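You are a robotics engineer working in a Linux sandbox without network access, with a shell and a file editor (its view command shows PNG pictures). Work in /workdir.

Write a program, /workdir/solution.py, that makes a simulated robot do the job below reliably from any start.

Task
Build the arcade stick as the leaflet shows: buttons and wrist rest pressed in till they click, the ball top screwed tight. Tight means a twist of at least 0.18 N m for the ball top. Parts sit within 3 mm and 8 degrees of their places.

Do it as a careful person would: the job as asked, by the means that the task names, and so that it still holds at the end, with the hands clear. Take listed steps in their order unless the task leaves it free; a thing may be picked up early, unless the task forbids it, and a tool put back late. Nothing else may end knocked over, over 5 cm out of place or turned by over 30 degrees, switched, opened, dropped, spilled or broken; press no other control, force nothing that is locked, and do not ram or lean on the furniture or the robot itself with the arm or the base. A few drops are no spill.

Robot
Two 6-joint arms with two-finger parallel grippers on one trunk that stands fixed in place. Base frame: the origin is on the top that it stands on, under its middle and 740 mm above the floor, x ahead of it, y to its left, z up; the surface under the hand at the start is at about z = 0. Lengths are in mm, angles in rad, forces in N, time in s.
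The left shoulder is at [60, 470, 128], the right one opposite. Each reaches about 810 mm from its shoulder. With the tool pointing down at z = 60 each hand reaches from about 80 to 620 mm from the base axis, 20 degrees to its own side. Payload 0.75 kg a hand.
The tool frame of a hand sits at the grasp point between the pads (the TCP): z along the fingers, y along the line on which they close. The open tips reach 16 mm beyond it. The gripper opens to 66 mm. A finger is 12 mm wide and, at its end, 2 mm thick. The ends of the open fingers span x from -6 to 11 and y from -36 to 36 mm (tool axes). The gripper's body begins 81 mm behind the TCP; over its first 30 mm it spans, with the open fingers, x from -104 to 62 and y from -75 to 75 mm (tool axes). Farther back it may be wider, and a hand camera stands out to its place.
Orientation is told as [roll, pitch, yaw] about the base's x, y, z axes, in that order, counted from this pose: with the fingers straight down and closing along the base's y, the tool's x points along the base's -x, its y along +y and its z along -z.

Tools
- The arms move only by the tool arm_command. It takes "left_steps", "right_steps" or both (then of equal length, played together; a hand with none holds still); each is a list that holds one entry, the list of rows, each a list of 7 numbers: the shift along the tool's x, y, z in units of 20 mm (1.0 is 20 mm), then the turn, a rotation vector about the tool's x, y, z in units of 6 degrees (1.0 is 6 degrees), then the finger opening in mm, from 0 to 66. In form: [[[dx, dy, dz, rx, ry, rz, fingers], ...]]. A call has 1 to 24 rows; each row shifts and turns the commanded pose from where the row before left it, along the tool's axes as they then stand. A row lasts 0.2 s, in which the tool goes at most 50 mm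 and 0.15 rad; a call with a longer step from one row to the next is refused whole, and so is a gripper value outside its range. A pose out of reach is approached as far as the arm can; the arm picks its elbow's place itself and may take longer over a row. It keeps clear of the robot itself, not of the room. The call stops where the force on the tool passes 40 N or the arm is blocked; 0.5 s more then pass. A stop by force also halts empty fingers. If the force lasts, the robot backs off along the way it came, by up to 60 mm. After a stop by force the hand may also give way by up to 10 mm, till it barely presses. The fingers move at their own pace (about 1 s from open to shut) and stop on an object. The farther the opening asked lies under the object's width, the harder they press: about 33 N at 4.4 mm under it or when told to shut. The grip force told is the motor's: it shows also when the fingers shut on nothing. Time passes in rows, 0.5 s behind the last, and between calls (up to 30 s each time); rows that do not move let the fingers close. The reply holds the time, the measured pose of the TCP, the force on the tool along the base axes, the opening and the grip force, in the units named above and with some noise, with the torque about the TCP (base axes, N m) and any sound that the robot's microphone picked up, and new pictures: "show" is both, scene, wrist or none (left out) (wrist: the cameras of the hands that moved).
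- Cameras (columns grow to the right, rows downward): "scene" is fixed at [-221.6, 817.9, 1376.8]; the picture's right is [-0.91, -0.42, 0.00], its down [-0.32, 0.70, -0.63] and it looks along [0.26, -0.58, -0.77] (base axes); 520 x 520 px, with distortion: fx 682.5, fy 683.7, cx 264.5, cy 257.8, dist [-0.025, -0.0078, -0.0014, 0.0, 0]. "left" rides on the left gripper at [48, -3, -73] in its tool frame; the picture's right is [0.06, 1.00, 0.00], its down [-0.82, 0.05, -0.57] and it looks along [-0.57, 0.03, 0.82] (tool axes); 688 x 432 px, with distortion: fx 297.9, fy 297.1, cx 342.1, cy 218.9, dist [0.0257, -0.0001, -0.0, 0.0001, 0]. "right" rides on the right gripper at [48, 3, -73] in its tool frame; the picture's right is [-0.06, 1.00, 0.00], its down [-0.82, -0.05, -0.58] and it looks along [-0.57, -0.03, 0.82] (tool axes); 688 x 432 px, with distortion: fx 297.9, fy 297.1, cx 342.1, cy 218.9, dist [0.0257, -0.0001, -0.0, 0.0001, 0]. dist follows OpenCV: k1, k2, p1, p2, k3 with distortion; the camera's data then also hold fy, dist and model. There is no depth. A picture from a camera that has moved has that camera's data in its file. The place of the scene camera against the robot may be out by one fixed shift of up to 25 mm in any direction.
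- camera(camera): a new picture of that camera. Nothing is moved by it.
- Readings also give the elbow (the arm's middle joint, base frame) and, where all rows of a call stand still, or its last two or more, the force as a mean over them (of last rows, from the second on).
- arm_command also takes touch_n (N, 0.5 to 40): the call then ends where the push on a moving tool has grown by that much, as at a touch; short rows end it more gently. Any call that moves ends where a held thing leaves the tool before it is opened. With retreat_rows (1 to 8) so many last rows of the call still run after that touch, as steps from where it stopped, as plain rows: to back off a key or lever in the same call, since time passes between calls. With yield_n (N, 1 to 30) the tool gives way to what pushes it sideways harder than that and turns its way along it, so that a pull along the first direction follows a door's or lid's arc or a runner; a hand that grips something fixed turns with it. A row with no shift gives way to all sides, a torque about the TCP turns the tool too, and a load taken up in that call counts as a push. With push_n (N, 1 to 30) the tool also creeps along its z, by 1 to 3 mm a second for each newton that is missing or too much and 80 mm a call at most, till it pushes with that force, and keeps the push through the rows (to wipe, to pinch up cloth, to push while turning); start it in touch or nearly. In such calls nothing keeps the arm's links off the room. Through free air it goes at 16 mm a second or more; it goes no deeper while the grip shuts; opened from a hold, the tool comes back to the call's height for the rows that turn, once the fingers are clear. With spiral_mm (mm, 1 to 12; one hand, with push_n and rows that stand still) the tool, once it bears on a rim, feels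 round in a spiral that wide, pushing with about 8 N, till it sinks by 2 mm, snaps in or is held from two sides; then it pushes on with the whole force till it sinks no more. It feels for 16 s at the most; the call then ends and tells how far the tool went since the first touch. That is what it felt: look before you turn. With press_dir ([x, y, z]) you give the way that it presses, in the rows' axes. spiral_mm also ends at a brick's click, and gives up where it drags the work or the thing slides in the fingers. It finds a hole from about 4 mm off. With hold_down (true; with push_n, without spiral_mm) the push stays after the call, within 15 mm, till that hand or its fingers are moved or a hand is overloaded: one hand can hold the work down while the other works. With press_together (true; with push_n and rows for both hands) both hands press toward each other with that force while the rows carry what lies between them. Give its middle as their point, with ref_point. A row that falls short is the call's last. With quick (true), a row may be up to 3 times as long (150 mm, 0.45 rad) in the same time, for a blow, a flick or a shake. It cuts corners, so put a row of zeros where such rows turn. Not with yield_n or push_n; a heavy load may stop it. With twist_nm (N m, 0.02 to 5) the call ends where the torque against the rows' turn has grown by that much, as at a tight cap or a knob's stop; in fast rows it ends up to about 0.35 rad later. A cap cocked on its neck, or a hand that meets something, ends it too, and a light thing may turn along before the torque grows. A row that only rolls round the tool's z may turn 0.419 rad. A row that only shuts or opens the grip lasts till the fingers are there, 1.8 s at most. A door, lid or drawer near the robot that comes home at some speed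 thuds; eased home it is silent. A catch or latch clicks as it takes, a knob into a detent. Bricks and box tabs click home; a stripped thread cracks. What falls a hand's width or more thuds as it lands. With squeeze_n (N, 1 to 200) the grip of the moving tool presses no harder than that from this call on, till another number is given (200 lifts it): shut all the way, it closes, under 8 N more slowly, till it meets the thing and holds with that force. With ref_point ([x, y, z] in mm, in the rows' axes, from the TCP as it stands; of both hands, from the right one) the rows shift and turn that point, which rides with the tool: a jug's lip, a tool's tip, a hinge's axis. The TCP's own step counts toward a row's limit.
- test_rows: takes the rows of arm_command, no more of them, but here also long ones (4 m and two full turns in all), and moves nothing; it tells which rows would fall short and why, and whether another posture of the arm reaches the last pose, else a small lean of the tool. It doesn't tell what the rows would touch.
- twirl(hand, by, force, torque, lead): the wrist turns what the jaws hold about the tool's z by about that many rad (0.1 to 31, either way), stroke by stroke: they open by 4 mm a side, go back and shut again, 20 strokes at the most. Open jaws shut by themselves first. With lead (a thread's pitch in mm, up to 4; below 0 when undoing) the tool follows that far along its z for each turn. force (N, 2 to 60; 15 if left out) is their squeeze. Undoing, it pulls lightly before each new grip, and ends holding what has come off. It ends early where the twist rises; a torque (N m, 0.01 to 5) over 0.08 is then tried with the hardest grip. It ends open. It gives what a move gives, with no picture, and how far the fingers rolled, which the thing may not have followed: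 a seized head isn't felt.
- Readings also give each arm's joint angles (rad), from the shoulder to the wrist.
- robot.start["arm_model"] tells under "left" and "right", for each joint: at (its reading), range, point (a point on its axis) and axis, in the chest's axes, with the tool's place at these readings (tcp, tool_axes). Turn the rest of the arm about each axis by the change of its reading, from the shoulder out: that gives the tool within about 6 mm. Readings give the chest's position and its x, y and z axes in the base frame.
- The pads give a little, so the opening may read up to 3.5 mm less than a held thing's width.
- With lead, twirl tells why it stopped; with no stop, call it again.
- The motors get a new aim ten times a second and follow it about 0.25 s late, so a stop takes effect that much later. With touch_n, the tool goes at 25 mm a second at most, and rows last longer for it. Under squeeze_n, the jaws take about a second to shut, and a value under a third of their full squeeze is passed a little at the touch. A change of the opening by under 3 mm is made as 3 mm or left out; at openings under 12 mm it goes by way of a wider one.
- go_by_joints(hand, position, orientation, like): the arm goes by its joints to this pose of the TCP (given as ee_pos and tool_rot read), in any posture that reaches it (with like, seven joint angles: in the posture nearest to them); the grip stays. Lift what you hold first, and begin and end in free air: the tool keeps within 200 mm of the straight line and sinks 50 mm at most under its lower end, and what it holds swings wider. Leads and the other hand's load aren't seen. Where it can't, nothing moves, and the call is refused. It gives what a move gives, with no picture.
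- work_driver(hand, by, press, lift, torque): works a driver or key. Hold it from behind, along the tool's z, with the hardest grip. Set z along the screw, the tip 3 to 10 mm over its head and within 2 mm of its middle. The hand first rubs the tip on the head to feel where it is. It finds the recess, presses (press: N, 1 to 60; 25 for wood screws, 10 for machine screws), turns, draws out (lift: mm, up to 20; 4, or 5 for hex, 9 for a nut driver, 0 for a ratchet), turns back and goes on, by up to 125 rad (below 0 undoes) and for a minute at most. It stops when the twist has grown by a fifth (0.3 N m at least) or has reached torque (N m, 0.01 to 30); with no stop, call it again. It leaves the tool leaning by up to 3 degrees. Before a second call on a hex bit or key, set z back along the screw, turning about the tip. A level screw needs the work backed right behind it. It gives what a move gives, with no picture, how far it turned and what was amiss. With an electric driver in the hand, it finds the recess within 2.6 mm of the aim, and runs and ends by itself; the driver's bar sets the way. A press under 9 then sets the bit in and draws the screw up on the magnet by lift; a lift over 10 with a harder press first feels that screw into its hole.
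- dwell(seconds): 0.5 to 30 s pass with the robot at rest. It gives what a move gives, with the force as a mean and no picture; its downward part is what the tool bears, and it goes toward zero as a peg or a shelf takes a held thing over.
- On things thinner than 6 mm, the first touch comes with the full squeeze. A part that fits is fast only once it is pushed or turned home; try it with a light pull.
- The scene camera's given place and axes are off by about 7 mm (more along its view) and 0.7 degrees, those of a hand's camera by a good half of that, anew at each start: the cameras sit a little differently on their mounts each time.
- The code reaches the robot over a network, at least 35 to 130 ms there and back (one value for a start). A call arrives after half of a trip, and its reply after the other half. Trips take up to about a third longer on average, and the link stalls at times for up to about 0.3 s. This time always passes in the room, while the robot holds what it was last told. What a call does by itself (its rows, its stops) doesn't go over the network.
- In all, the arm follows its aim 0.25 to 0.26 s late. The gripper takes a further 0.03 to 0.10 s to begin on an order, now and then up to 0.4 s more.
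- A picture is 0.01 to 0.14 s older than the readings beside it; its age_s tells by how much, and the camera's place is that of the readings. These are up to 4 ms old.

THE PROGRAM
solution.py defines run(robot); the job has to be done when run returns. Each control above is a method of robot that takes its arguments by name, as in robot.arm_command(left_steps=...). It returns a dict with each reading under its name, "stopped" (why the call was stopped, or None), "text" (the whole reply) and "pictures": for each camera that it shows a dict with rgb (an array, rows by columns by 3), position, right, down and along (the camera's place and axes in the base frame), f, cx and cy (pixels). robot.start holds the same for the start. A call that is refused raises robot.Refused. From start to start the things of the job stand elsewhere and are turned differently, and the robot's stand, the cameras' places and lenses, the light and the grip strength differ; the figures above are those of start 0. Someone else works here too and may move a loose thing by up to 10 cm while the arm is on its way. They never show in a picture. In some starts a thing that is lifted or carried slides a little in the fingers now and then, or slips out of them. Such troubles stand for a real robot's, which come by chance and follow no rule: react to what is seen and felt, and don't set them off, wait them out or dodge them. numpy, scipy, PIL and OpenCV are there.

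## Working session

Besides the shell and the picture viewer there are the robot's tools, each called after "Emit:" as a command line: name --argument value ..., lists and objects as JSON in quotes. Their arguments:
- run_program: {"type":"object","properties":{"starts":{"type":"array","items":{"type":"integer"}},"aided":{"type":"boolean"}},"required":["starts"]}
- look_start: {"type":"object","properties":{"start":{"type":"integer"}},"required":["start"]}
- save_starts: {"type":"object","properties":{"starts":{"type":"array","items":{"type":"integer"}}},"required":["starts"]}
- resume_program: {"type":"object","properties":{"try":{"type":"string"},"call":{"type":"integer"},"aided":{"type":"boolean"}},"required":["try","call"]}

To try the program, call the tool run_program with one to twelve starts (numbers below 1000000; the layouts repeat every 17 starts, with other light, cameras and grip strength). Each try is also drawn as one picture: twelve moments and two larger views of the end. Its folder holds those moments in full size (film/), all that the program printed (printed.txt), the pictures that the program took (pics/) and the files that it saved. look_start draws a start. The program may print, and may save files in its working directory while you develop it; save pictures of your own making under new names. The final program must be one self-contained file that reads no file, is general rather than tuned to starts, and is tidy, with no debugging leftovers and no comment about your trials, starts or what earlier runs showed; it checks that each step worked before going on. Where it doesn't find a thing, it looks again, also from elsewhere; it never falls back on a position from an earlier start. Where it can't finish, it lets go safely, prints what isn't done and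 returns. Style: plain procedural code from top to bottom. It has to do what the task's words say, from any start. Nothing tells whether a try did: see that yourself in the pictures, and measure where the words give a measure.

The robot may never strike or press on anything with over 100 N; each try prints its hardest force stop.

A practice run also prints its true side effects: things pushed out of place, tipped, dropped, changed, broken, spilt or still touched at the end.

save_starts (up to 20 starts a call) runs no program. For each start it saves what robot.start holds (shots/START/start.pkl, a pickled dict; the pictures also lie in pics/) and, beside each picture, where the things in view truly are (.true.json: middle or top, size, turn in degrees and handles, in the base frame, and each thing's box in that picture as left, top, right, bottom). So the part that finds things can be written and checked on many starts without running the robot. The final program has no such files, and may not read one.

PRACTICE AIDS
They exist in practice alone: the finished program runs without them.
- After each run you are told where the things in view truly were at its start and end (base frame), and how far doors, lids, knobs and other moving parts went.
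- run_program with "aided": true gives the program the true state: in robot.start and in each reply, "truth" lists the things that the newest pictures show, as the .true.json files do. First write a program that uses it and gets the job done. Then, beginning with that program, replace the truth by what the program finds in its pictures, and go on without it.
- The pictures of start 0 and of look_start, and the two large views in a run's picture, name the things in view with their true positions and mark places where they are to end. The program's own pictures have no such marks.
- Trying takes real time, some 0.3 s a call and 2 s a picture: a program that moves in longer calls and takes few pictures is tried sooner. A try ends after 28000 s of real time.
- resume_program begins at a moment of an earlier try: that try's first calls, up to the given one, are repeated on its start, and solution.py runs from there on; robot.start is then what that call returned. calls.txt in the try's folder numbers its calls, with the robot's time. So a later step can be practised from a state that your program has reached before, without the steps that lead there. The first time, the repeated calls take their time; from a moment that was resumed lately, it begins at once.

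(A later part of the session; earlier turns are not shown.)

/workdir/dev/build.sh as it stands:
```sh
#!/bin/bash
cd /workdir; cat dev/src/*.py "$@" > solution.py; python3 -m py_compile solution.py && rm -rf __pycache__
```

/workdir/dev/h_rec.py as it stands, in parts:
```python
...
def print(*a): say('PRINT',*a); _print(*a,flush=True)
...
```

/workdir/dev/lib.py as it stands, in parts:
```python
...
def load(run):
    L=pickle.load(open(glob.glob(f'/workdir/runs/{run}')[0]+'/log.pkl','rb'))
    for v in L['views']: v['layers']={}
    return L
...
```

```bash
cd /workdir; grep "torque grew" -A22 runs/051_start187/trace.txt | cut -c1-150; grep "torque grew" -A22 runs/051_start184/trace.txt | cut -c1-150; grep "torque grew" -A22 runs/051_start192/trace.txt | cut -c1-150; cat runs/051_start187/printed.txt
```

```text
   ! 764 arm_command stopped in row 7 (right hand): the torque grew by the amount asked; the commanded pose is now the measured one
 764/v140 twist False 4.71 q6 -1.22 T -0.11 w33.1 [ 231.1 -215.5  100.2] F[-0.4 -0.3 -0.3]
 765/v140 twist True 0.05 q6 -1.20 T 0.14 w33.1 [ 231.1 -215.5  100.1] F[-0.8  0.2  1.9]
 766/v140 twist True 0.05 q6 -1.15 T 0.15 w33.1 [ 231.1 -215.5  100.1] F[1.8 2.2 0. ]
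 767/v140 twist True 0.05 q6 -1.10 T 0.17 w33.1 [ 231.1 -215.5  100.1] F[1.3 0.5 1.5]
 768/v140 twist True 0.05 q6 -1.06 T 0.22 w33.1 [ 231.2 -215.4  100.2] F[ 1.  -0.1  0.3]
 769/v140 twist True 0.05 q6 -1.01 T 0.23 w32.8 [ 231.1 -215.2  100.1] F[0.8 1.3 1.5]
 770/v140 twist True 0.05 q6 -0.97 T 0.29 w32.8 [ 231.2 -215.1  100.2] F[-1.  -2.6 -0.2]
 771/v140 twist True 0.05 q6 -0.92 T 0.31 w32.8 [ 231.2 -215.1  100.2] F[ 1.5 -0.3  0. ]
 772/v140 twist True 0.05 q6 -0.87 T 0.34 w32.8 [ 231.3 -215.1  100.2] F[ 1.   0.8 -0.4]
 773/v140 twist True 0.05 q6 -0.83 T 0.38 w32.8 [ 231.3 -215.   100.2] F[ 1.6 -0.6  0. ]
 774/v140 stroke True proud -0.79
 777/v140 screw_home True
 777/v140 make_fast True
PRINT The arcade stick is built.
end 783 1225.0 612
   ! 786 arm_command stopped in row 14 (right hand): the torque grew by the amount asked; the commanded pose is now the measured one
 786/v130 twist False 4.69 q6 0.33 T -0.17 w32.8 [ 312.1 -144.3  100.2] F[-0.6  0.7  1.3]
 787/v130 twist True 0.05 q6 0.33 T 0.19 w32.8 [ 312.1 -144.3  100.2] F[-2.1 -1.3 -0.2]
 788/v130 twist True 0.05 q6 0.38 T 0.22 w32.8 [ 312.1 -144.3  100.2] F[0.5 0.2 0.1]
 789/v130 twist True 0.05 q6 0.43 T 0.25 w32.8 [ 312.1 -144.3  100.2] F[-1.1 -3.1 -0.6]
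 790/v130 twist True 0.05 q6 0.48 T 0.25 w32.8 [ 312.1 -144.2  100.2] F[ 0.5 -0.5 -0.1]
 791/v130 twist True 0.05 q6 0.52 T 0.39 w32.8 [ 312.1 -144.3  100.2] F[ 0.5  0.2 -0.2]
 792/v130 twist True 0.05 q6 0.56 T 0.39 w32.8 [ 312.1 -144.3  100.2] F[0.2 1.5 4.4]
 793/v130 stroke True proud -0.78
 796/v130 screw_home True
 796/v130 make_fast True
PRINT The arcade stick is built.
end 802 1234.6 586
   ! 956 arm_command stopped in row 11 (right hand): the torque grew by the amount asked; the commanded pose is now the measured one
 956/v155 twist False 4.70 q6 -0.05 T -0.11 w32.9 [ 283.2 -187.4   99.2] F[-0.8 -0.5  1.2]
 957/v155 twist True 0.05 q6 -0.04 T 0.15 w32.9 [ 283.1 -187.4   99.2] F[ 0.1 -1.5 -0.2]
 958/v155 twist True 0.05 q6 0.00 T 0.14 w32.9 [ 283.1 -187.4   99.2] F[ 0.3 -0.9  1. ]
 959/v155 twist True 0.05 q6 0.05 T 0.21 w32.9 [ 283.1 -187.3   99.2] F[1.2 0.8 1.4]
 960/v155 twist True 0.05 q6 0.10 T 0.29 w32.9 [ 283.1 -187.3   99.2] F[-0.8 -1.1 -0.3]
 961/v155 twist True 0.05 q6 0.15 T 0.26 w32.9 [ 283.  -187.3   99.2] F[-0.2 -1.4  0. ]
 962/v155 twist True 0.05 q6 0.19 T 0.30 w32.9 [ 283.  -187.3   99.2] F[2.4 1.  0.4]
 963/v155 twist True 0.05 q6 0.23 T 0.31 w32.9 [ 283.  -187.3   99.2] F[ 0.1 -2.6  0.3]
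 964/v155 twist True 0.05 q6 0.28 T 0.39 w32.9 [ 283.  -187.2   99.2] F[-0.4 -1.2 -0.4]
 965/v155 twist True 0.05 q6 0.33 T 0.44 w32.9 [ 283.  -187.2   99.2] F[-0.9 -2.4  0.3]
 966/v155 stroke True proud -0.78
 969/v155 screw_home True
 969/v155 make_fast True
PRINT The arcade stick is built.
end 975 1564.1 744
The arcade stick is built.
```

View /workdir/runs/051_start187/film.png

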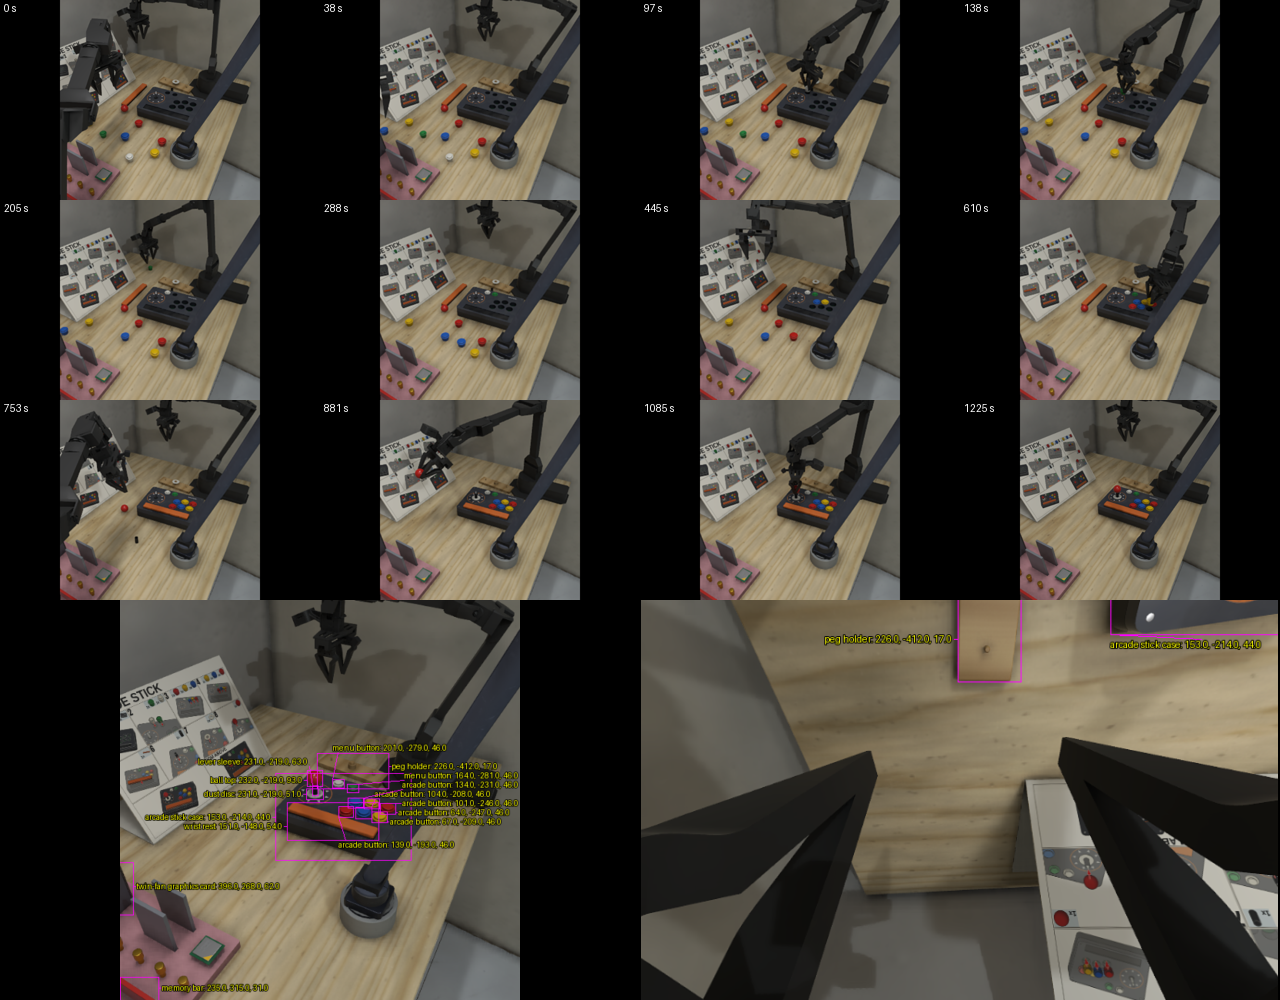

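```bash
cd /workdir; python3 - <<'P'
exec(open('/workdir/dev/lib.py').read())
for run in ['051_start187','051_start184','047_start178','046_start174']:
    L=load(run); last=None
    print(run)
    for v in L['views']:
        c=[t for t in v['truth'] or [] if 'case' in t['name']]
        if c:
            k=(c[0]['centre'][:2],c[0]['yaw'])
            if k!=last: print(v['n'],v['call'],v['by'],sum(p['built'] for p in v.get('parts',[])),k)
            last=k
P
grep -n "== 11" -A200 runs/051_start187/trace.txt | grep "twist True 4\|lower\|twist False" | cut -c1-150
```

```text
051_start187
0 5 sweep 0 ([154.0, -208.0], -175.0)
135 714 screw_home 11 ([154.0, -209.0], -176.0)
137 729 screw_home 11 ([154.0, -210.0], -176.0)
139 749 screw_home 11 ([153.0, -214.0], -178.0)
051_start184
0 5 sweep 0 ([308.0, -219.0], -92.0)
124 730 screw_home 11 ([307.0, -220.0], -91.0)
129 772 screw_home 11 ([306.0, -220.0], -91.0)
130 782 screw_home 11 ([305.0, -221.0], -91.0)
047_start178
0 5 sweep 0 ([283.0, -155.0], 5.0)
34 219 look_closely 5 ([284.0, -155.0], 5.0)
48 378 make_fast 8 ([283.0, -156.0], 5.0)
046_start174
0 5 sweep 0 ([317.0, -266.0], -92.0)
29 184 look_closely 4 ([318.0, -266.0], -92.0)
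56 475 make_fast 11 ([317.0, -266.0], -92.0)
63 522 screw_home 11 ([316.0, -266.0], -92.0)
216- 610/v105 lower False [-0.9  0.1  1.   0.1  0.1  0. ] F[-1.7 -2.7  8.2]
234- 688/v131 lower False [ 0.5 -0.8  6.3 -0.1 -0.1 -0.2] F[-1.2 -5.2 13.7]
240- 702/v133 twist True 4.69 q6 2.09 T 0.03 w33.1 [ 232.5 -206.5  105.3] F[1.5 1.5 0.1]
243- 711/v134 twist True 4.69 q6 2.09 T 0.01 w33.1 [ 233.9 -211.   103.6] F[-0.9 -3.8  6. ]
246- 720/v135 twist True 4.70 q6 2.09 T 0.03 w33.1 [ 232.7 -209.5  103.2] F[2.2 0.3 6.9]
249- 726/v136 twist True 4.70 q6 2.10 T 0.02 w33.1 [ 232.8 -210.1  102. ] F[2.  1.4 1.2]
252- 736/v137 twist True 4.70 q6 2.09 T 0.02 w33.1 [ 232.8 -210.7  104. ] F[ 0.4 -0.6 -0.3]
255- 746/v138 twist True 4.70 q6 2.08 T 0.10 w33.1 [ 233.2 -219.1   99.7] F[ 1.  -7.3  7.2]
258- 756/v139 twist True 4.70 q6 2.08 T 0.05 w33.1 [ 231.9 -216.9  101.5] F[ 0.  -2.2  4.6]
262- 764/v140 twist False 4.71 q6 -1.22 T -0.11 w33.1 [ 231.1 -215.5  100.2] F[-0.4 -0.3 -0.3]
```

```bash
cd /workdir; cat dev/src/30_camera.py dev/src/40_case.py; dev/build.sh; awk 'length>120' solution.py | wc -l; which black pyflakes flake8 ruff pycodestyle
```

```text
# ---------------------------------------------------------------- pictures

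# Corners of one finger in the tool frame, y counted outward from the inner face of its tip.
TIP_FRONT, TIP_REAR, TIP_OUTER = (8.1, 0.0, 15.8), (-1.5, 0.0, 15.8), (8.1, 2.7, 15.8)
FINGER_FRONT, FINGER_REAR = (15.65, 17.0, -20.0), (-17.6, 4.4, -30.0)
# Level maps of the table.
MAP_CELL, MAP_CORNER, MAP_SHAPE = 3.0, np.array([-150.0, -720.0]), (400, 300)
MAP_SPOTS = np.stack([*np.mgrid[:MAP_SHAPE[0], :MAP_SHAPE[1]][::-1] * MAP_CELL + MAP_CORNER[:, None, None],
                      np.zeros(MAP_SHAPE)], axis=-1)


def make_view(arm, picture):
    return {"arm": arm, "picture": picture, "joints": arm["joints"], "width": arm["width"], "layers": {},
            "tool": tool_pose(arm), "camera": tool_pose(arm) @ arm["mount"], "mount": arm["mount"]}


def look(arm):
    reply = arm["robot"].camera(camera=arm["name"])
    return make_view(arm, reply["pictures"][arm["name"]])


def project(view, points, camera=None):
    picture = view["picture"]
    camera = view["camera"] if camera is None else camera
    local = (np.reshape(points, (-1, 3)) - camera[:3, 3]) @ camera[:3, :3]
    x, y = (local[:, :2] / np.maximum(local[:, 2:], 1e-3)).T
    k1, k2, p1, p2 = picture["dist"][:4]
    r2 = np.minimum(x * x + y * y, 4.0)
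    scale = 1 + k1 * r2 + k2 * r2 * r2
    pixels = np.column_stack([(x * scale + 2 * p1 * x * y + p2 * r2) * picture["f"] + picture["cx"],
                              (y * scale + 2 * p2 * x * y + p1 * r2) * picture["fy"] + picture["cy"]])
    pixels[local[:, 2] < 1] = -1e4
    return np.clip(pixels, -1e4, 1e4)


def rays(view, pixels):
    picture = view["picture"]
    lens = np.array([[picture["f"], 0, picture["cx"]], [0, picture["fy"], picture["cy"]], [0, 0, 1]])
    flat = cv2.undistortPoints(np.reshape(pixels, (-1, 1, 2)).astype(float), lens, np.array(picture["dist"], float))
    return unit(np.column_stack([flat[:, 0], np.ones(len(flat))])) @ view["camera"][:3, :3].T


def at_height(view, pixels, height):
    """Where the rays through these pixels meet a level plane."""
    ways, eye = rays(view, pixels), view["camera"][:3, 3]
    return eye + ways * ((height - eye[2]) / np.minimum(ways[:, 2], -0.02))[:, None]


def finger_edges(width):
    """Points on the fingers' outline in the tool frame, each edge's direction, and its side."""
    points, tangents = [], []
    for side in (1, -1):
        for start, end, count, sense in ((TIP_OUTER, FINGER_FRONT, 14, 1), (TIP_REAR, FINGER_REAR, 14, -1),
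                                         (TIP_FRONT, TIP_REAR, 4, -1)):
            start, end = (np.add(corner, (0, width / 2, 0)) * (1, side, 1) for corner in (start, end))
            points.append(start + np.linspace(0.15, 0.85, count)[:, None] * (end - start))
            tangents.append(np.tile(unit(end - start) * sense * side, (count, 1)))
    return np.vstack(points), np.vstack(tangents)


def clear_of_fingers(view, margin=3):
    """Mask of the pixels that the fingers do not cover."""
    mask = np.ones(view["picture"]["rgb"].shape[:2], np.uint8)
    front, rear = np.subtract(FINGER_FRONT, TIP_OUTER), np.subtract(FINGER_REAR, TIP_REAR)
    blade = [TIP_FRONT, TIP_REAR, TIP_REAR + 2.0 * rear, (10, 60, -66), TIP_OUTER + 2.2 * front, TIP_OUTER]
    knuckle = [(26 + 9.5 * x, y, -59 + 10.5 * z) for x, z, _ in spokes(12) for y in (5, 27)]
    for side in (1, -1):
        for corners in (blade, knuckle):
            points = (np.array(corners, float) + (0, view["width"] / 2, 0)) * (1, side, 1)
            pixels = project(view, points, view["mount"])
            hull = cv2.convexHull(np.round(pixels[pixels[:, 0] > -1e4]).astype(np.int32))
            cv2.fillConvexPoly(mask, hull, 0)
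    return cv2.erode(mask, np.ones((2 * margin + 1,) * 2, np.uint8)) > 0


def inside(mask, pixels, border=2):
    columns, rows = np.round(pixels).astype(int).T
    within = (columns >= border) & (rows >= border) & (columns < mask.shape[1] - border) & (rows < mask.shape[0] - border)
    return within & mask[np.where(within, rows, 0), np.where(within, columns, 0)]


def colours(view):
    """The picture, lightly smoothed, with the camera's colour cast taken out."""
    return cv2.GaussianBlur(view["picture"]["rgb"].astype(np.float32), (0, 0), 0.7) * view["arm"]["gains"].astype(np.float32)


def sample(image, pixels):
    return map_coordinates(image, [pixels[..., 1], pixels[..., 0]], order=1, mode="nearest")


def edge_normals(view, points, tangents, camera=None):
    """Pixels of edge points and the unit normals there, to the left of each tangent in the picture."""
    pixels = project(view, points, camera)
    along = unit(project(view, points + 0.3 * tangents, camera) - pixels)
    return pixels, np.column_stack([along[:, 1], -along[:, 0]])


def rises(image, pixels, normals, offsets):
    """How steeply an image rises along each normal at each of the offsets."""
    spots = pixels[:, None] + normals[:, None] * np.broadcast_to(offsets, (len(pixels), np.shape(offsets)[-1]))[..., None]
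    return sample(image, spots + 0.8 * normals[:, None]) - sample(image, spots - 0.8 * normals[:, None])


def peaks(strength, offsets):
    """For each row of strengths the offset of its best peak, near peaks preferred, and its height."""
    rows, last = np.arange(len(strength)), len(offsets) - 2
    best = np.argmax(strength * np.exp(-0.8 * (offsets / offsets[-1]) ** 2), axis=1)
    for _ in range(3):
        best = np.clip(best, 1, last)
        best += np.argmax([strength[rows, best + step] for step in (-1, 0, 1)], axis=0) - 1
    real = (best >= 1) & (best <= last)
    best = np.clip(best, 1, last)
    before, top, after = (strength[rows, best + step] for step in (-1, 0, 1))
    shift = np.clip(0.5 * (before - after) / np.minimum(before - 2 * top + after, -1e-9), -1, 1)
    return offsets[best] + shift * (offsets[1] - offsets[0]), np.where(real, top, 0.0)


def misses(view, edges, camera=None, frame=None):
    """Distances in pixels from model points to the picture's edges that were matched to them."""
    points, found, normals = edges
    points = points if frame is None else carry(frame, points)
    return ((project(view, points, camera) - found) * normals).sum(axis=1)


def joined(edges, more):
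    return tuple(np.vstack(pair) for pair in zip(edges, more))


def robust_fit(errors, priors, start, scale):
    """Least squares that outliers among the errors do not sway."""
    values = np.array(start, float)
    for _ in range(4):
        error = errors(values)
        weights = np.r_[1 / np.sqrt(1 + (error / scale) ** 2), np.ones(len(priors(values)))]
        now = np.r_[error, priors(values)]
        slopes = np.column_stack([(np.r_[errors(values + step), priors(values + step)] - now) / 0.01
                                  for step in 0.01 * np.eye(len(values))])
        values -= np.linalg.lstsq(slopes * weights[:, None], now * weights, rcond=None)[0]
    return values


def level_map(view, image, height):
    """An image laid out on a level plane, rows along y and columns along x, and where it is known."""
    pixels = project(view, MAP_SPOTS + height * UP)
    known = inside(clear_of_fingers(view, 6), pixels).reshape(MAP_SHAPE)
    pixels = pixels.reshape(*MAP_SHAPE, 2).astype(np.float32)
    return cv2.remap(image, pixels[..., 0], pixels[..., 1], cv2.INTER_LINEAR), known


def best_placement(maps, templates, size, yaws):
    """The score and the level pose at which templates, given by along and across, match level maps best."""
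    half = int(size / MAP_CELL)
    ys, xs = np.mgrid[-half:half + 1, -half:half + 1] * MAP_CELL
    best = (-np.inf, None)
    for yaw in np.radians(yaws):
        layouts = templates(xs * np.cos(yaw) + ys * np.sin(yaw), ys * np.cos(yaw) - xs * np.sin(yaw))
        score = sum(cv2.filter2D(np.float32(image), -1, np.float32(layout), borderType=cv2.BORDER_CONSTANT)
                    for image, layout in zip(maps, layouts))
        _, top, _, (column, row) = cv2.minMaxLoc(score)
        if top > best[0]:
            best = (top, flat_pose(*MAP_SPOTS[row, column], yaw))
    return best
# ---------------------------------------------------------------- the case

# The case's frame lies in the middle of its top, x along its length with the lever on the left.
CASE_TOP = 50.0
CASE_HALF = np.array([130.0, 90.0])
CASE_BOX = np.r_[CASE_HALF, CASE_TOP / 2]
BOX_CORNERS = np.array([(-1, -1, 0), (1, -1, 0), (1, 1, 0), (-1, 1, 0)]) * np.r_[CASE_HALF, 0]
LEVER = np.array([-78.0, 8.0, 0.0])
SHAFT_HEIGHT = 37.0
RECESS = np.array([0.0, -66.0, 0.0])
# The leaflet's buttons in its order: colour, place and radius of the hole.
BUTTONS = [("white", (-45, 67), 12), ("green", (-8, 67), 12),
           ("blue", (20, 16), 15), ("yellow", (54, 30), 15), ("red", (91, 30), 15),
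           ("red", (14, -22), 15), ("blue", (49, -8), 15), ("yellow", (86, -8), 15)]


def case_edges():
    """Edges on the case's top: points, directions to their brighter side, and what they belong to."""
    points, normals, names = [], [], []

    def circle(name, centre, radius, count, sense):
        points.append(np.r_[centre[:2], 0] + radius * spokes(count))
        normals.append(sense * spokes(count))
        names.extend([name] * count)

    def outline(name, corners, spacing, sense, trim):
        for start, end in zip(corners, np.roll(corners, -1, axis=0)):
            count = max(2, int(np.linalg.norm(end - start) / spacing))
            points.append(start + np.linspace(trim, 1 - trim, count)[:, None] * (end - start))
            normals.append(np.tile(sense * np.cross(unit(end - start), UP), (count, 1)))
            names.extend([name] * count)

    corners = np.array([(-1, -1, 0), (1, -1, 0), (1, 1, 0), (-1, 1, 0)], float)
    for index, (_, place, radius) in enumerate(BUTTONS):
        circle(f"hole {index}", place, radius - 0.22, 24, 1)
    circle("ring", LEVER, 38.8, 48, 1)
    circle("ring", LEVER, 40.9, 48, -1)
    for way in spokes(8):
        across = 4 * np.cross(UP, way)
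        outline("mark", LEVER + np.array([27.4 * way - across, 36.4 * way, 27.4 * way + across]), 9, -1, 0.35)
    for corner in corners:
        circle("mark", corner * (119.2, 79.2, 0), 2.95, 6, -1)
    outline("recess", RECESS + corners * (99.9, 14.95, 0), 6, 1, 0.06)
    outline("rim", corners * np.r_[CASE_HALF, 0], 8, 1, 0.09)
    return np.vstack(points), np.vstack(normals), np.array(names)


def fit_case(view, case, searches, parts=()):
    """Fits the case's edges from a guess of its pose; gives the pose, the matched edges and their share."""
    image = colours(view)
    shade, orange = np.sqrt(image.mean(axis=2)) / 4, (image[..., 0] - image[..., 2]) / 80
    in_sight = clear_of_fingers(view) & ~cover(view, [(part["kind"], view["tool"] @ part["hold"])
                                                     for part in parts if part["hold"] is not None])
    built = [part for part in parts if part["built"]]
    clear = in_sight & ~cover(view, [(part["kind"], case @ pose(part["seat"])) for part in built])
    caps = [part for part in built if part["kind"] in GROOVES
            and np.linalg.norm(carry(case, part["seat"]) - view["camera"][:3, 3]) < 190]
    points, bright, names = case_edges()
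    eye = carry(inverse(case), view["camera"][:3, 3])
    usable = ~((names == "rim") & (((eye - points) * bright).sum(axis=1) > 0))
    points, bright, names = points[usable], bright[usable], names[usable]
    pivot = pose(carry(inverse(case), view["tool"][:3, 3]) * (1, 1, 0))
    guess, change = case @ pivot, np.zeros(6)

    def placed(values):
        return nudged(guess, values) @ inverse(pivot)

    for search in searches:
        case = placed(change)
        pixels, normals = edge_normals(view, carry(case, points), np.cross(bright, UP) @ case[:3, :3].T)
        offsets = np.arange(-search, search + 0.1, 0.5)
        strength = np.where((names == "ring")[:, None], rises(orange, pixels, normals, offsets),
                            rises(shade, pixels, normals, offsets))
        offset, height = peaks(strength, offsets)
        shown = inside(clear, pixels)
        good = shown & (height > 0.05)
        edges, count = (points[good], (pixels + normals * offset[:, None])[good], normals[good]), shown.sum()
        for cap in caps:
            (spots, found, across), more = match_cap(view, cap, case @ pose(cap["seat"]), offsets, in_sight)
            edges, count = joined(edges, (spots + cap["seat"], found, across)), count + more
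        change = robust_fit(lambda values: misses(view, edges, frame=placed(values)),
                            lambda values: values * (0.3, 0.3, 1, 1.5, 1.5, 0.6) * (0.3 if search > 4 else 1.0), change, max(search / 6, 0.35))
    close = np.abs(misses(view, edges, frame=placed(change))) < 0.9
    return placed(change), tuple(part[close] for part in edges), close.sum() / max(count, 1)


def guess_case(views):
    """A rough pose of the case: a dark slab with an orange ring, sought in the views laid out level."""
    dark, ring = np.zeros((2, *MAP_SHAPE), np.float32)
    for view in views:
        image, known = level_map(view, colours(view), CASE_TOP)
        red, green, blue = image.transpose(2, 0, 1) + 4
        dark += known * np.where(blue > 0.88 * red, np.where(green < 170, 1.0, 0.0), -1.0)
        thin = cv2.morphologyEx((red - green) / (red + green), cv2.MORPH_TOPHAT, np.ones((4, 4), np.uint8))
        ring += known * np.clip(thin - 0.04, 0, 0.1) * 10

    def slab_and_ring(along, across):
        beyond = np.maximum(np.abs(along) - CASE_HALF[0], np.abs(across) - CASE_HALF[1])
        return [np.where(beyond < 0, 1.0, np.where(beyond < 25, -1.0, 0.0)),
                6 * np.exp(-0.5 * ((np.hypot(along - LEVER[0], across - LEVER[1]) - 40) / 12) ** 2)]

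    return shifted(best_placement([dark, ring], slab_and_ring, 195, range(0, 360, 4))[1], CASE_TOP * UP)


def seek_case(view, case, parts=()):
    """Fits the case where its guessed pose or the camera's may be far out; None if it is not seen."""
    tool = pose(view["tool"][:3, 3])
    tries = [np.zeros(6)] + [sign * step for step in np.diag([14, 14, 0, 4, 4, 6])[[0, 1, 3, 4, 5]] for sign in (1, -1)]
    for change in tries:
        fit = fit_case(view, nudged(tool, change) @ inverse(tool) @ case, (24, 18, 12, 8, 5, 3, 2, 2), parts)
        if fit[2] > 0.6 and len(fit[1][0]) > 130:
            return fit
    return None


def find_finger_edges(view, search):
    points, tangents = finger_edges(view["width"])
    pixels, normals = edge_normals(view, points, tangents, view["mount"])
    offsets = np.arange(-search, search + 0.1, 0.5)
    offset, height = peaks(rises(np.sqrt(colours(view).mean(axis=2)) / 4, pixels, normals, offsets), offsets)
    good = (height > 0.3) & inside(np.ones(view["picture"]["rgb"].shape[:2], bool), pixels)
    return points[good], (pixels + normals * offset[:, None])[good], normals[good]


def renew_views(views):
    for view in views:
        view["mount"] = view["arm"]["mount"]
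        view["tool"] = forward(view["arm"], view["joints"] + view["arm"]["offsets"])[0]
        view["camera"] = view["tool"] @ view["mount"]


def calibrate_mount(arm, views):
    """Finds where the camera sits on the hand from the fingers' outline."""
    shift = np.zeros(3)
    for search in (36, 24, 14, 8, 4, 2):
        for view in views:
            view["fingers"] = find_finger_edges(view, search)
        shift = robust_fit(lambda by: np.concatenate([misses(view, view["fingers"], shifted(arm["given_mount"], by))
                                                      for view in views]),
                           lambda by: by / 2, shift, max(search / 5, 0.4))
        arm["mount"] = shifted(arm["given_mount"], shift)
        renew_views(views)


def calibrate(arms, views, case):
    """Finds the joints' offsets, the cameras' mounts and the case's pose that explain all matched edges."""
    def unpack(values):
        mounts = {arm["name"]: (np.radians(part[:6]), nudged(arm["given_mount"], part[6:]))
                  for arm, part in zip(arms, values[3:].reshape(-1, 12))}
        return flat_pose(values[0], values[1], CASE_TOP, np.radians(values[2])), mounts

    def errors(values):
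        frame, mounts = unpack(values)
        result = [values[3:] / np.tile([3, 1.5, 1.5, 3, 3, 3, 4, 4, 4, 0.3, 0.3, 0.3], len(arms))]
        for view in views:
            offsets, mount = mounts[view["arm"]["name"]]
            result.append(misses(view, view["fingers"], mount) / 2)
            if "edges" in view:
                camera = forward(view["arm"], view["joints"] + offsets)[0] @ mount
                result.append(misses(view, view["edges"], camera, frame) / 2.5)
        return np.concatenate(result)

    start = [case[0, 3], case[1, 3], np.degrees(yaw_of(case))]
    for arm in arms:
        start += [*np.degrees(arm["offsets"]), *(arm["mount"] - arm["given_mount"])[:3, 3], 0, 0, 0]
    case, mounts = unpack(least_squares(errors, start, loss="soft_l1", f_scale=0.5, max_nfev=30).x)
    for arm in arms:
        arm["offsets"], arm["mount"] = mounts[arm["name"]]
    renew_views(views)
    return case


32which: no black in (/usr/local/sbin:/usr/local/bin:/usr/sbin:/usr/bin:/sbin:/bin)
which: no pyflakes in (/usr/local/sbin:/usr/local/bin:/usr/sbin:/usr/bin:/sbin:/bin)
which: no flake8 in (/usr/local/sbin:/usr/local/bin:/usr/sbin:/usr/bin:/sbin:/bin)
which: no ruff in (/usr/local/sbin:/usr/local/bin:/usr/sbin:/usr/bin:/sbin:/bin)
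which: no pycodestyle in (/usr/local/sbin:/usr/local/bin:/usr/sbin:/usr/bin:/sbin:/bin)
```

```bash
cd /workdir; for f in dev/src/*.py; do awk -v f=$(basename $f) 'length>120{print f":"NR": "$0}' $f; done; python3 - <<'P'
import ast,re
src=open('/workdir/solution.py').read(); t=ast.parse(src)
names=[n.name for n in t.body if isinstance(n,(ast.FunctionDef,ast.ClassDef))]
for n in t.body:
    if isinstance(n,ast.Assign):
        for x in ast.walk(n.targets[0]):
            if isinstance(x,ast.Name) and isinstance(x.ctx,ast.Store): names.append(x.id)
loads=[x.id for x in ast.walk(t) if isinstance(x,ast.Name) and isinstance(x.ctx,ast.Load)]
print('unused',[n for n in names if n not in loads])
print('nodoc',[n.name for n in t.body if isinstance(n,ast.FunctionDef) and not ast.get_docstring(n)])
for f in [n for n in ast.walk(t) if isinstance(n,ast.FunctionDef)]:
    L={x.id for x in ast.walk(f) if isinstance(x,ast.Name) and isinstance(x.ctx,ast.Load)}
    S={x.id for x in ast.walk(f) if isinstance(x,ast.Name) and isinstance(x.ctx,ast.Store)}|{a.arg for a in f.args.args}
    u=S-L-{'_'}
    if u: print(f.name,'unused local',u)
    sh=S&set(names)
    if sh: print(f.name,'shadows',sh)
print([k for k in set(re.findall(r'"([a-z _]+)"\]',src)) if src.count('"'+k+'"')<2])
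P
```

```text
30_camera.py:78:     within = (columns >= border) & (rows >= border) & (columns < mask.shape[1] - border) & (rows < mask.shape[0] - border)
30_camera.py:84:     return cv2.GaussianBlur(view["picture"]["rgb"].astype(np.float32), (0, 0), 0.7) * view["arm"]["gains"].astype(np.float32)
30_camera.py:100:     spots = pixels[:, None] + normals[:, None] * np.broadcast_to(offsets, (len(pixels), np.shape(offsets)[-1]))[..., None]
40_case.py:82:                             lambda values: values * (0.3, 0.3, 1, 1.5, 1.5, 0.6) * (0.3 if search > 4 else 1.0), change, max(search / 6, 0.35))
50_parts.py:12: CLOUDS = {kind: np.vstack([radius * spokes(60) + z * UP for radius, z in profile]) for kind, profile in PROFILES.items()}
50_parts.py:36:         return (blue > 0.745 * red) & (green > 0.88 * red) & (blue < 1.1 * red) & (total > np.where(blue < 0.93 * red, 280, 520))
50_parts.py:62:     shoulder = np.array([(0.0, 0.5)] + [(2.5 * np.cos(a) - 2.5, 5.5 + 2.5 * np.sin(a)) for a in np.radians(np.arange(0, 91, 15))])
50_parts.py:67:             section[:, along], section[:, across] = station, side * (REST_HALF[across] - (0.8, 0.4)[across] + shoulder[:, 0])
50_parts.py:82:     if kind in GROOVES and "held" not in view and angle_between(view["camera"][:3, 3] - frame[:3, 3], frame[:3, 2]) < 1.15:
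50_parts.py:204:              if (inside(layers(view, part["colour"])[2], project(view, spots), 6) & unblocked(view, spots)).mean() > 0.6]
50_parts.py:207:         views = [view for view in views if abs(unit(view["camera"][:3, 3] - frame[:3, 3]) @ frame[:3, 2]) < 0.93] or views
50_parts.py:217:     dips = np.minimum(np.maximum.accumulate(shade, axis=1), np.maximum.accumulate(shade[:, ::-1], axis=1)[:, ::-1]) - shade
50_parts.py:229:     frame = fit_part(likely, part, frame, slack, (18, 12, 7, 4, 2.5)[0 if part["kind"] == "sleeve" and turns else 2:])[0]
50_parts.py:286:     axes = [UP] + upset * {"sleeve": [*spokes(12)[:6]], "ball top": [], "dust disc": []}.get(kind, [-UP, *spokes(12) + 0.12 * UP])
50_parts.py:312:     return np.hypot(*spot[:2]) < 720 and 0 <= row < MAP_SHAPE[0] and 0 <= column < MAP_SHAPE[1] and world["clutter"][row, column] < 18
50_parts.py:320:     seats = open_seats(world, part) if upset and any(other["built"] or "last seen" in other for other in world["parts"]) else []
50_parts.py:390:             takers = [part for part in missing if part["frame"] is None and (part["kind"], part["colour"]) == (kind, colour)]
55_room.py:52:         patch = cv2.fillConvexPoly(np.zeros(MAP_SHAPE, np.uint8), cv2.convexHull(np.round(16 * cells).astype(np.int32)), 1, shift=4)
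55_room.py:66:     return [cv2.dilate(heights, cv2.getStructuringElement(cv2.MORPH_ELLIPSE, (2 * cells + 1,) * 2)) for cells in MARGINS]
60_survey.py:55:     for yaw, pitch, roll, distance in product(np.arange(-2.2, 1.9, 0.4), (-0.45, -0.2, 0.1, 0.4), (-0.2, 0.2), (230, 290, 360)):
60_survey.py:56:         goal = facing(arm, case[:3, 3] + 25 * np.array([np.cos(yaw), np.sin(yaw), 0]), tool_axes(yaw, pitch, roll), distance)
60_survey.py:63:         goal, joints = max(options, key=lambda option: min(np.linalg.norm((option[1] - other) * (2, 2, 2, 2, 2, 1)) for other in taken))
60_survey.py:133:     views = [view for view in views if inside(clear_of_fingers(view), project(view, carry(world["case"], case_edges()[0]))).mean() > 0.4]
70_handle.py:84:     for arm, yaw, pitch in product((world["right"], world["left"]), yaws, PITCHES[:3] if kind == "wrist rest" else PITCHES):
70_handle.py:91:         cost = max(costs) + 4 * abs(pitch) + 8 * sum(np.abs(tool - other).max() < 12 and angle_between(axes[:, 0], other[:3, 0]) < 0.6
70_handle.py:118:         fitted, ((fit, shown),) = fit_part([hand_view(view)], part, shifted(part["hold"], shift), slack, (12, 8, 5, 3, 2))
70_handle.py:156:                 return pose(frame[:3, 3], ball_turn(view, part["frame"], frame)) if part["kind"] == "ball top" else frame
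70_handle.py:178:     if frame is None or np.linalg.norm((frame - before)[:3, 3]) > 9 or angle_between(frame[:3, 2], before[:3, 2]) > 0.35:
70_handle.py:185:     if move(arm, backed(tool, HOVER - 5), 15) and move(arm, backed(tool, 7), 5, touch_n=12) and settle(arm, tool, 0.9, 4):
75_ball.py:43:             ball, ((fit, _),) = fit_part([view], part, tool_pose(right) @ part["hold"], (15, 15, 15, 0, 0, 0), (28, 18, 10, 6, 3, 2))
80_build.py:42:             shown = inside(clear, project(view, carry(world["case"], points), shifted(tool, (entry + 15) * UP) @ arm["mount"]))
80_build.py:154:     if move(arm, shifted(tool, 50 * UP), 15) and settle(arm, shifted(tool, 45 * UP), 0.8) and not lower(arm, tool, 42.5, 20.0):
unused ['run']
nodoc ['turn', 'turn_vector', 'pose', 'inverse', 'shifted', 'flat_pose', 'yaw_of', 'tool_axes', 'unit', 'square', 'angle_between', 'wrapped', 'spokes', 'make_arm', 'solve_joints', 'take_reading', 'off_by', 'rows_along', 'still_rows', 'leads', 'set_grip', 'make_view', 'look', 'project', 'rays', 'inside', 'sample', 'joined', 'find_finger_edges', 'renew_views', 'colour_mask', 'log_shade', 'mark_blocks', 'way_is_free', 'park', 'rise', 'sweep', 'backed', 'in_own_seat', 'clicked', 'run']
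elbow_room shadows {'rise'}
posture shadows {'inside'}
clear_of_fingers shadows {'hull'}
fit_case shadows {'search'}
find_finger_edges shadows {'search'}
calibrate_mount shadows {'search'}
match_outline shadows {'search'}
fit_part shadows {'search'}
['_tool_rot', 'tcp', '_ee_pos', 'along', 'position', 'arm_model', '_ft_torque', 'point', '_width', '_joint angles', 'tool_axes', 'down', '_wrist_force', 'axis', 'chest position']
```

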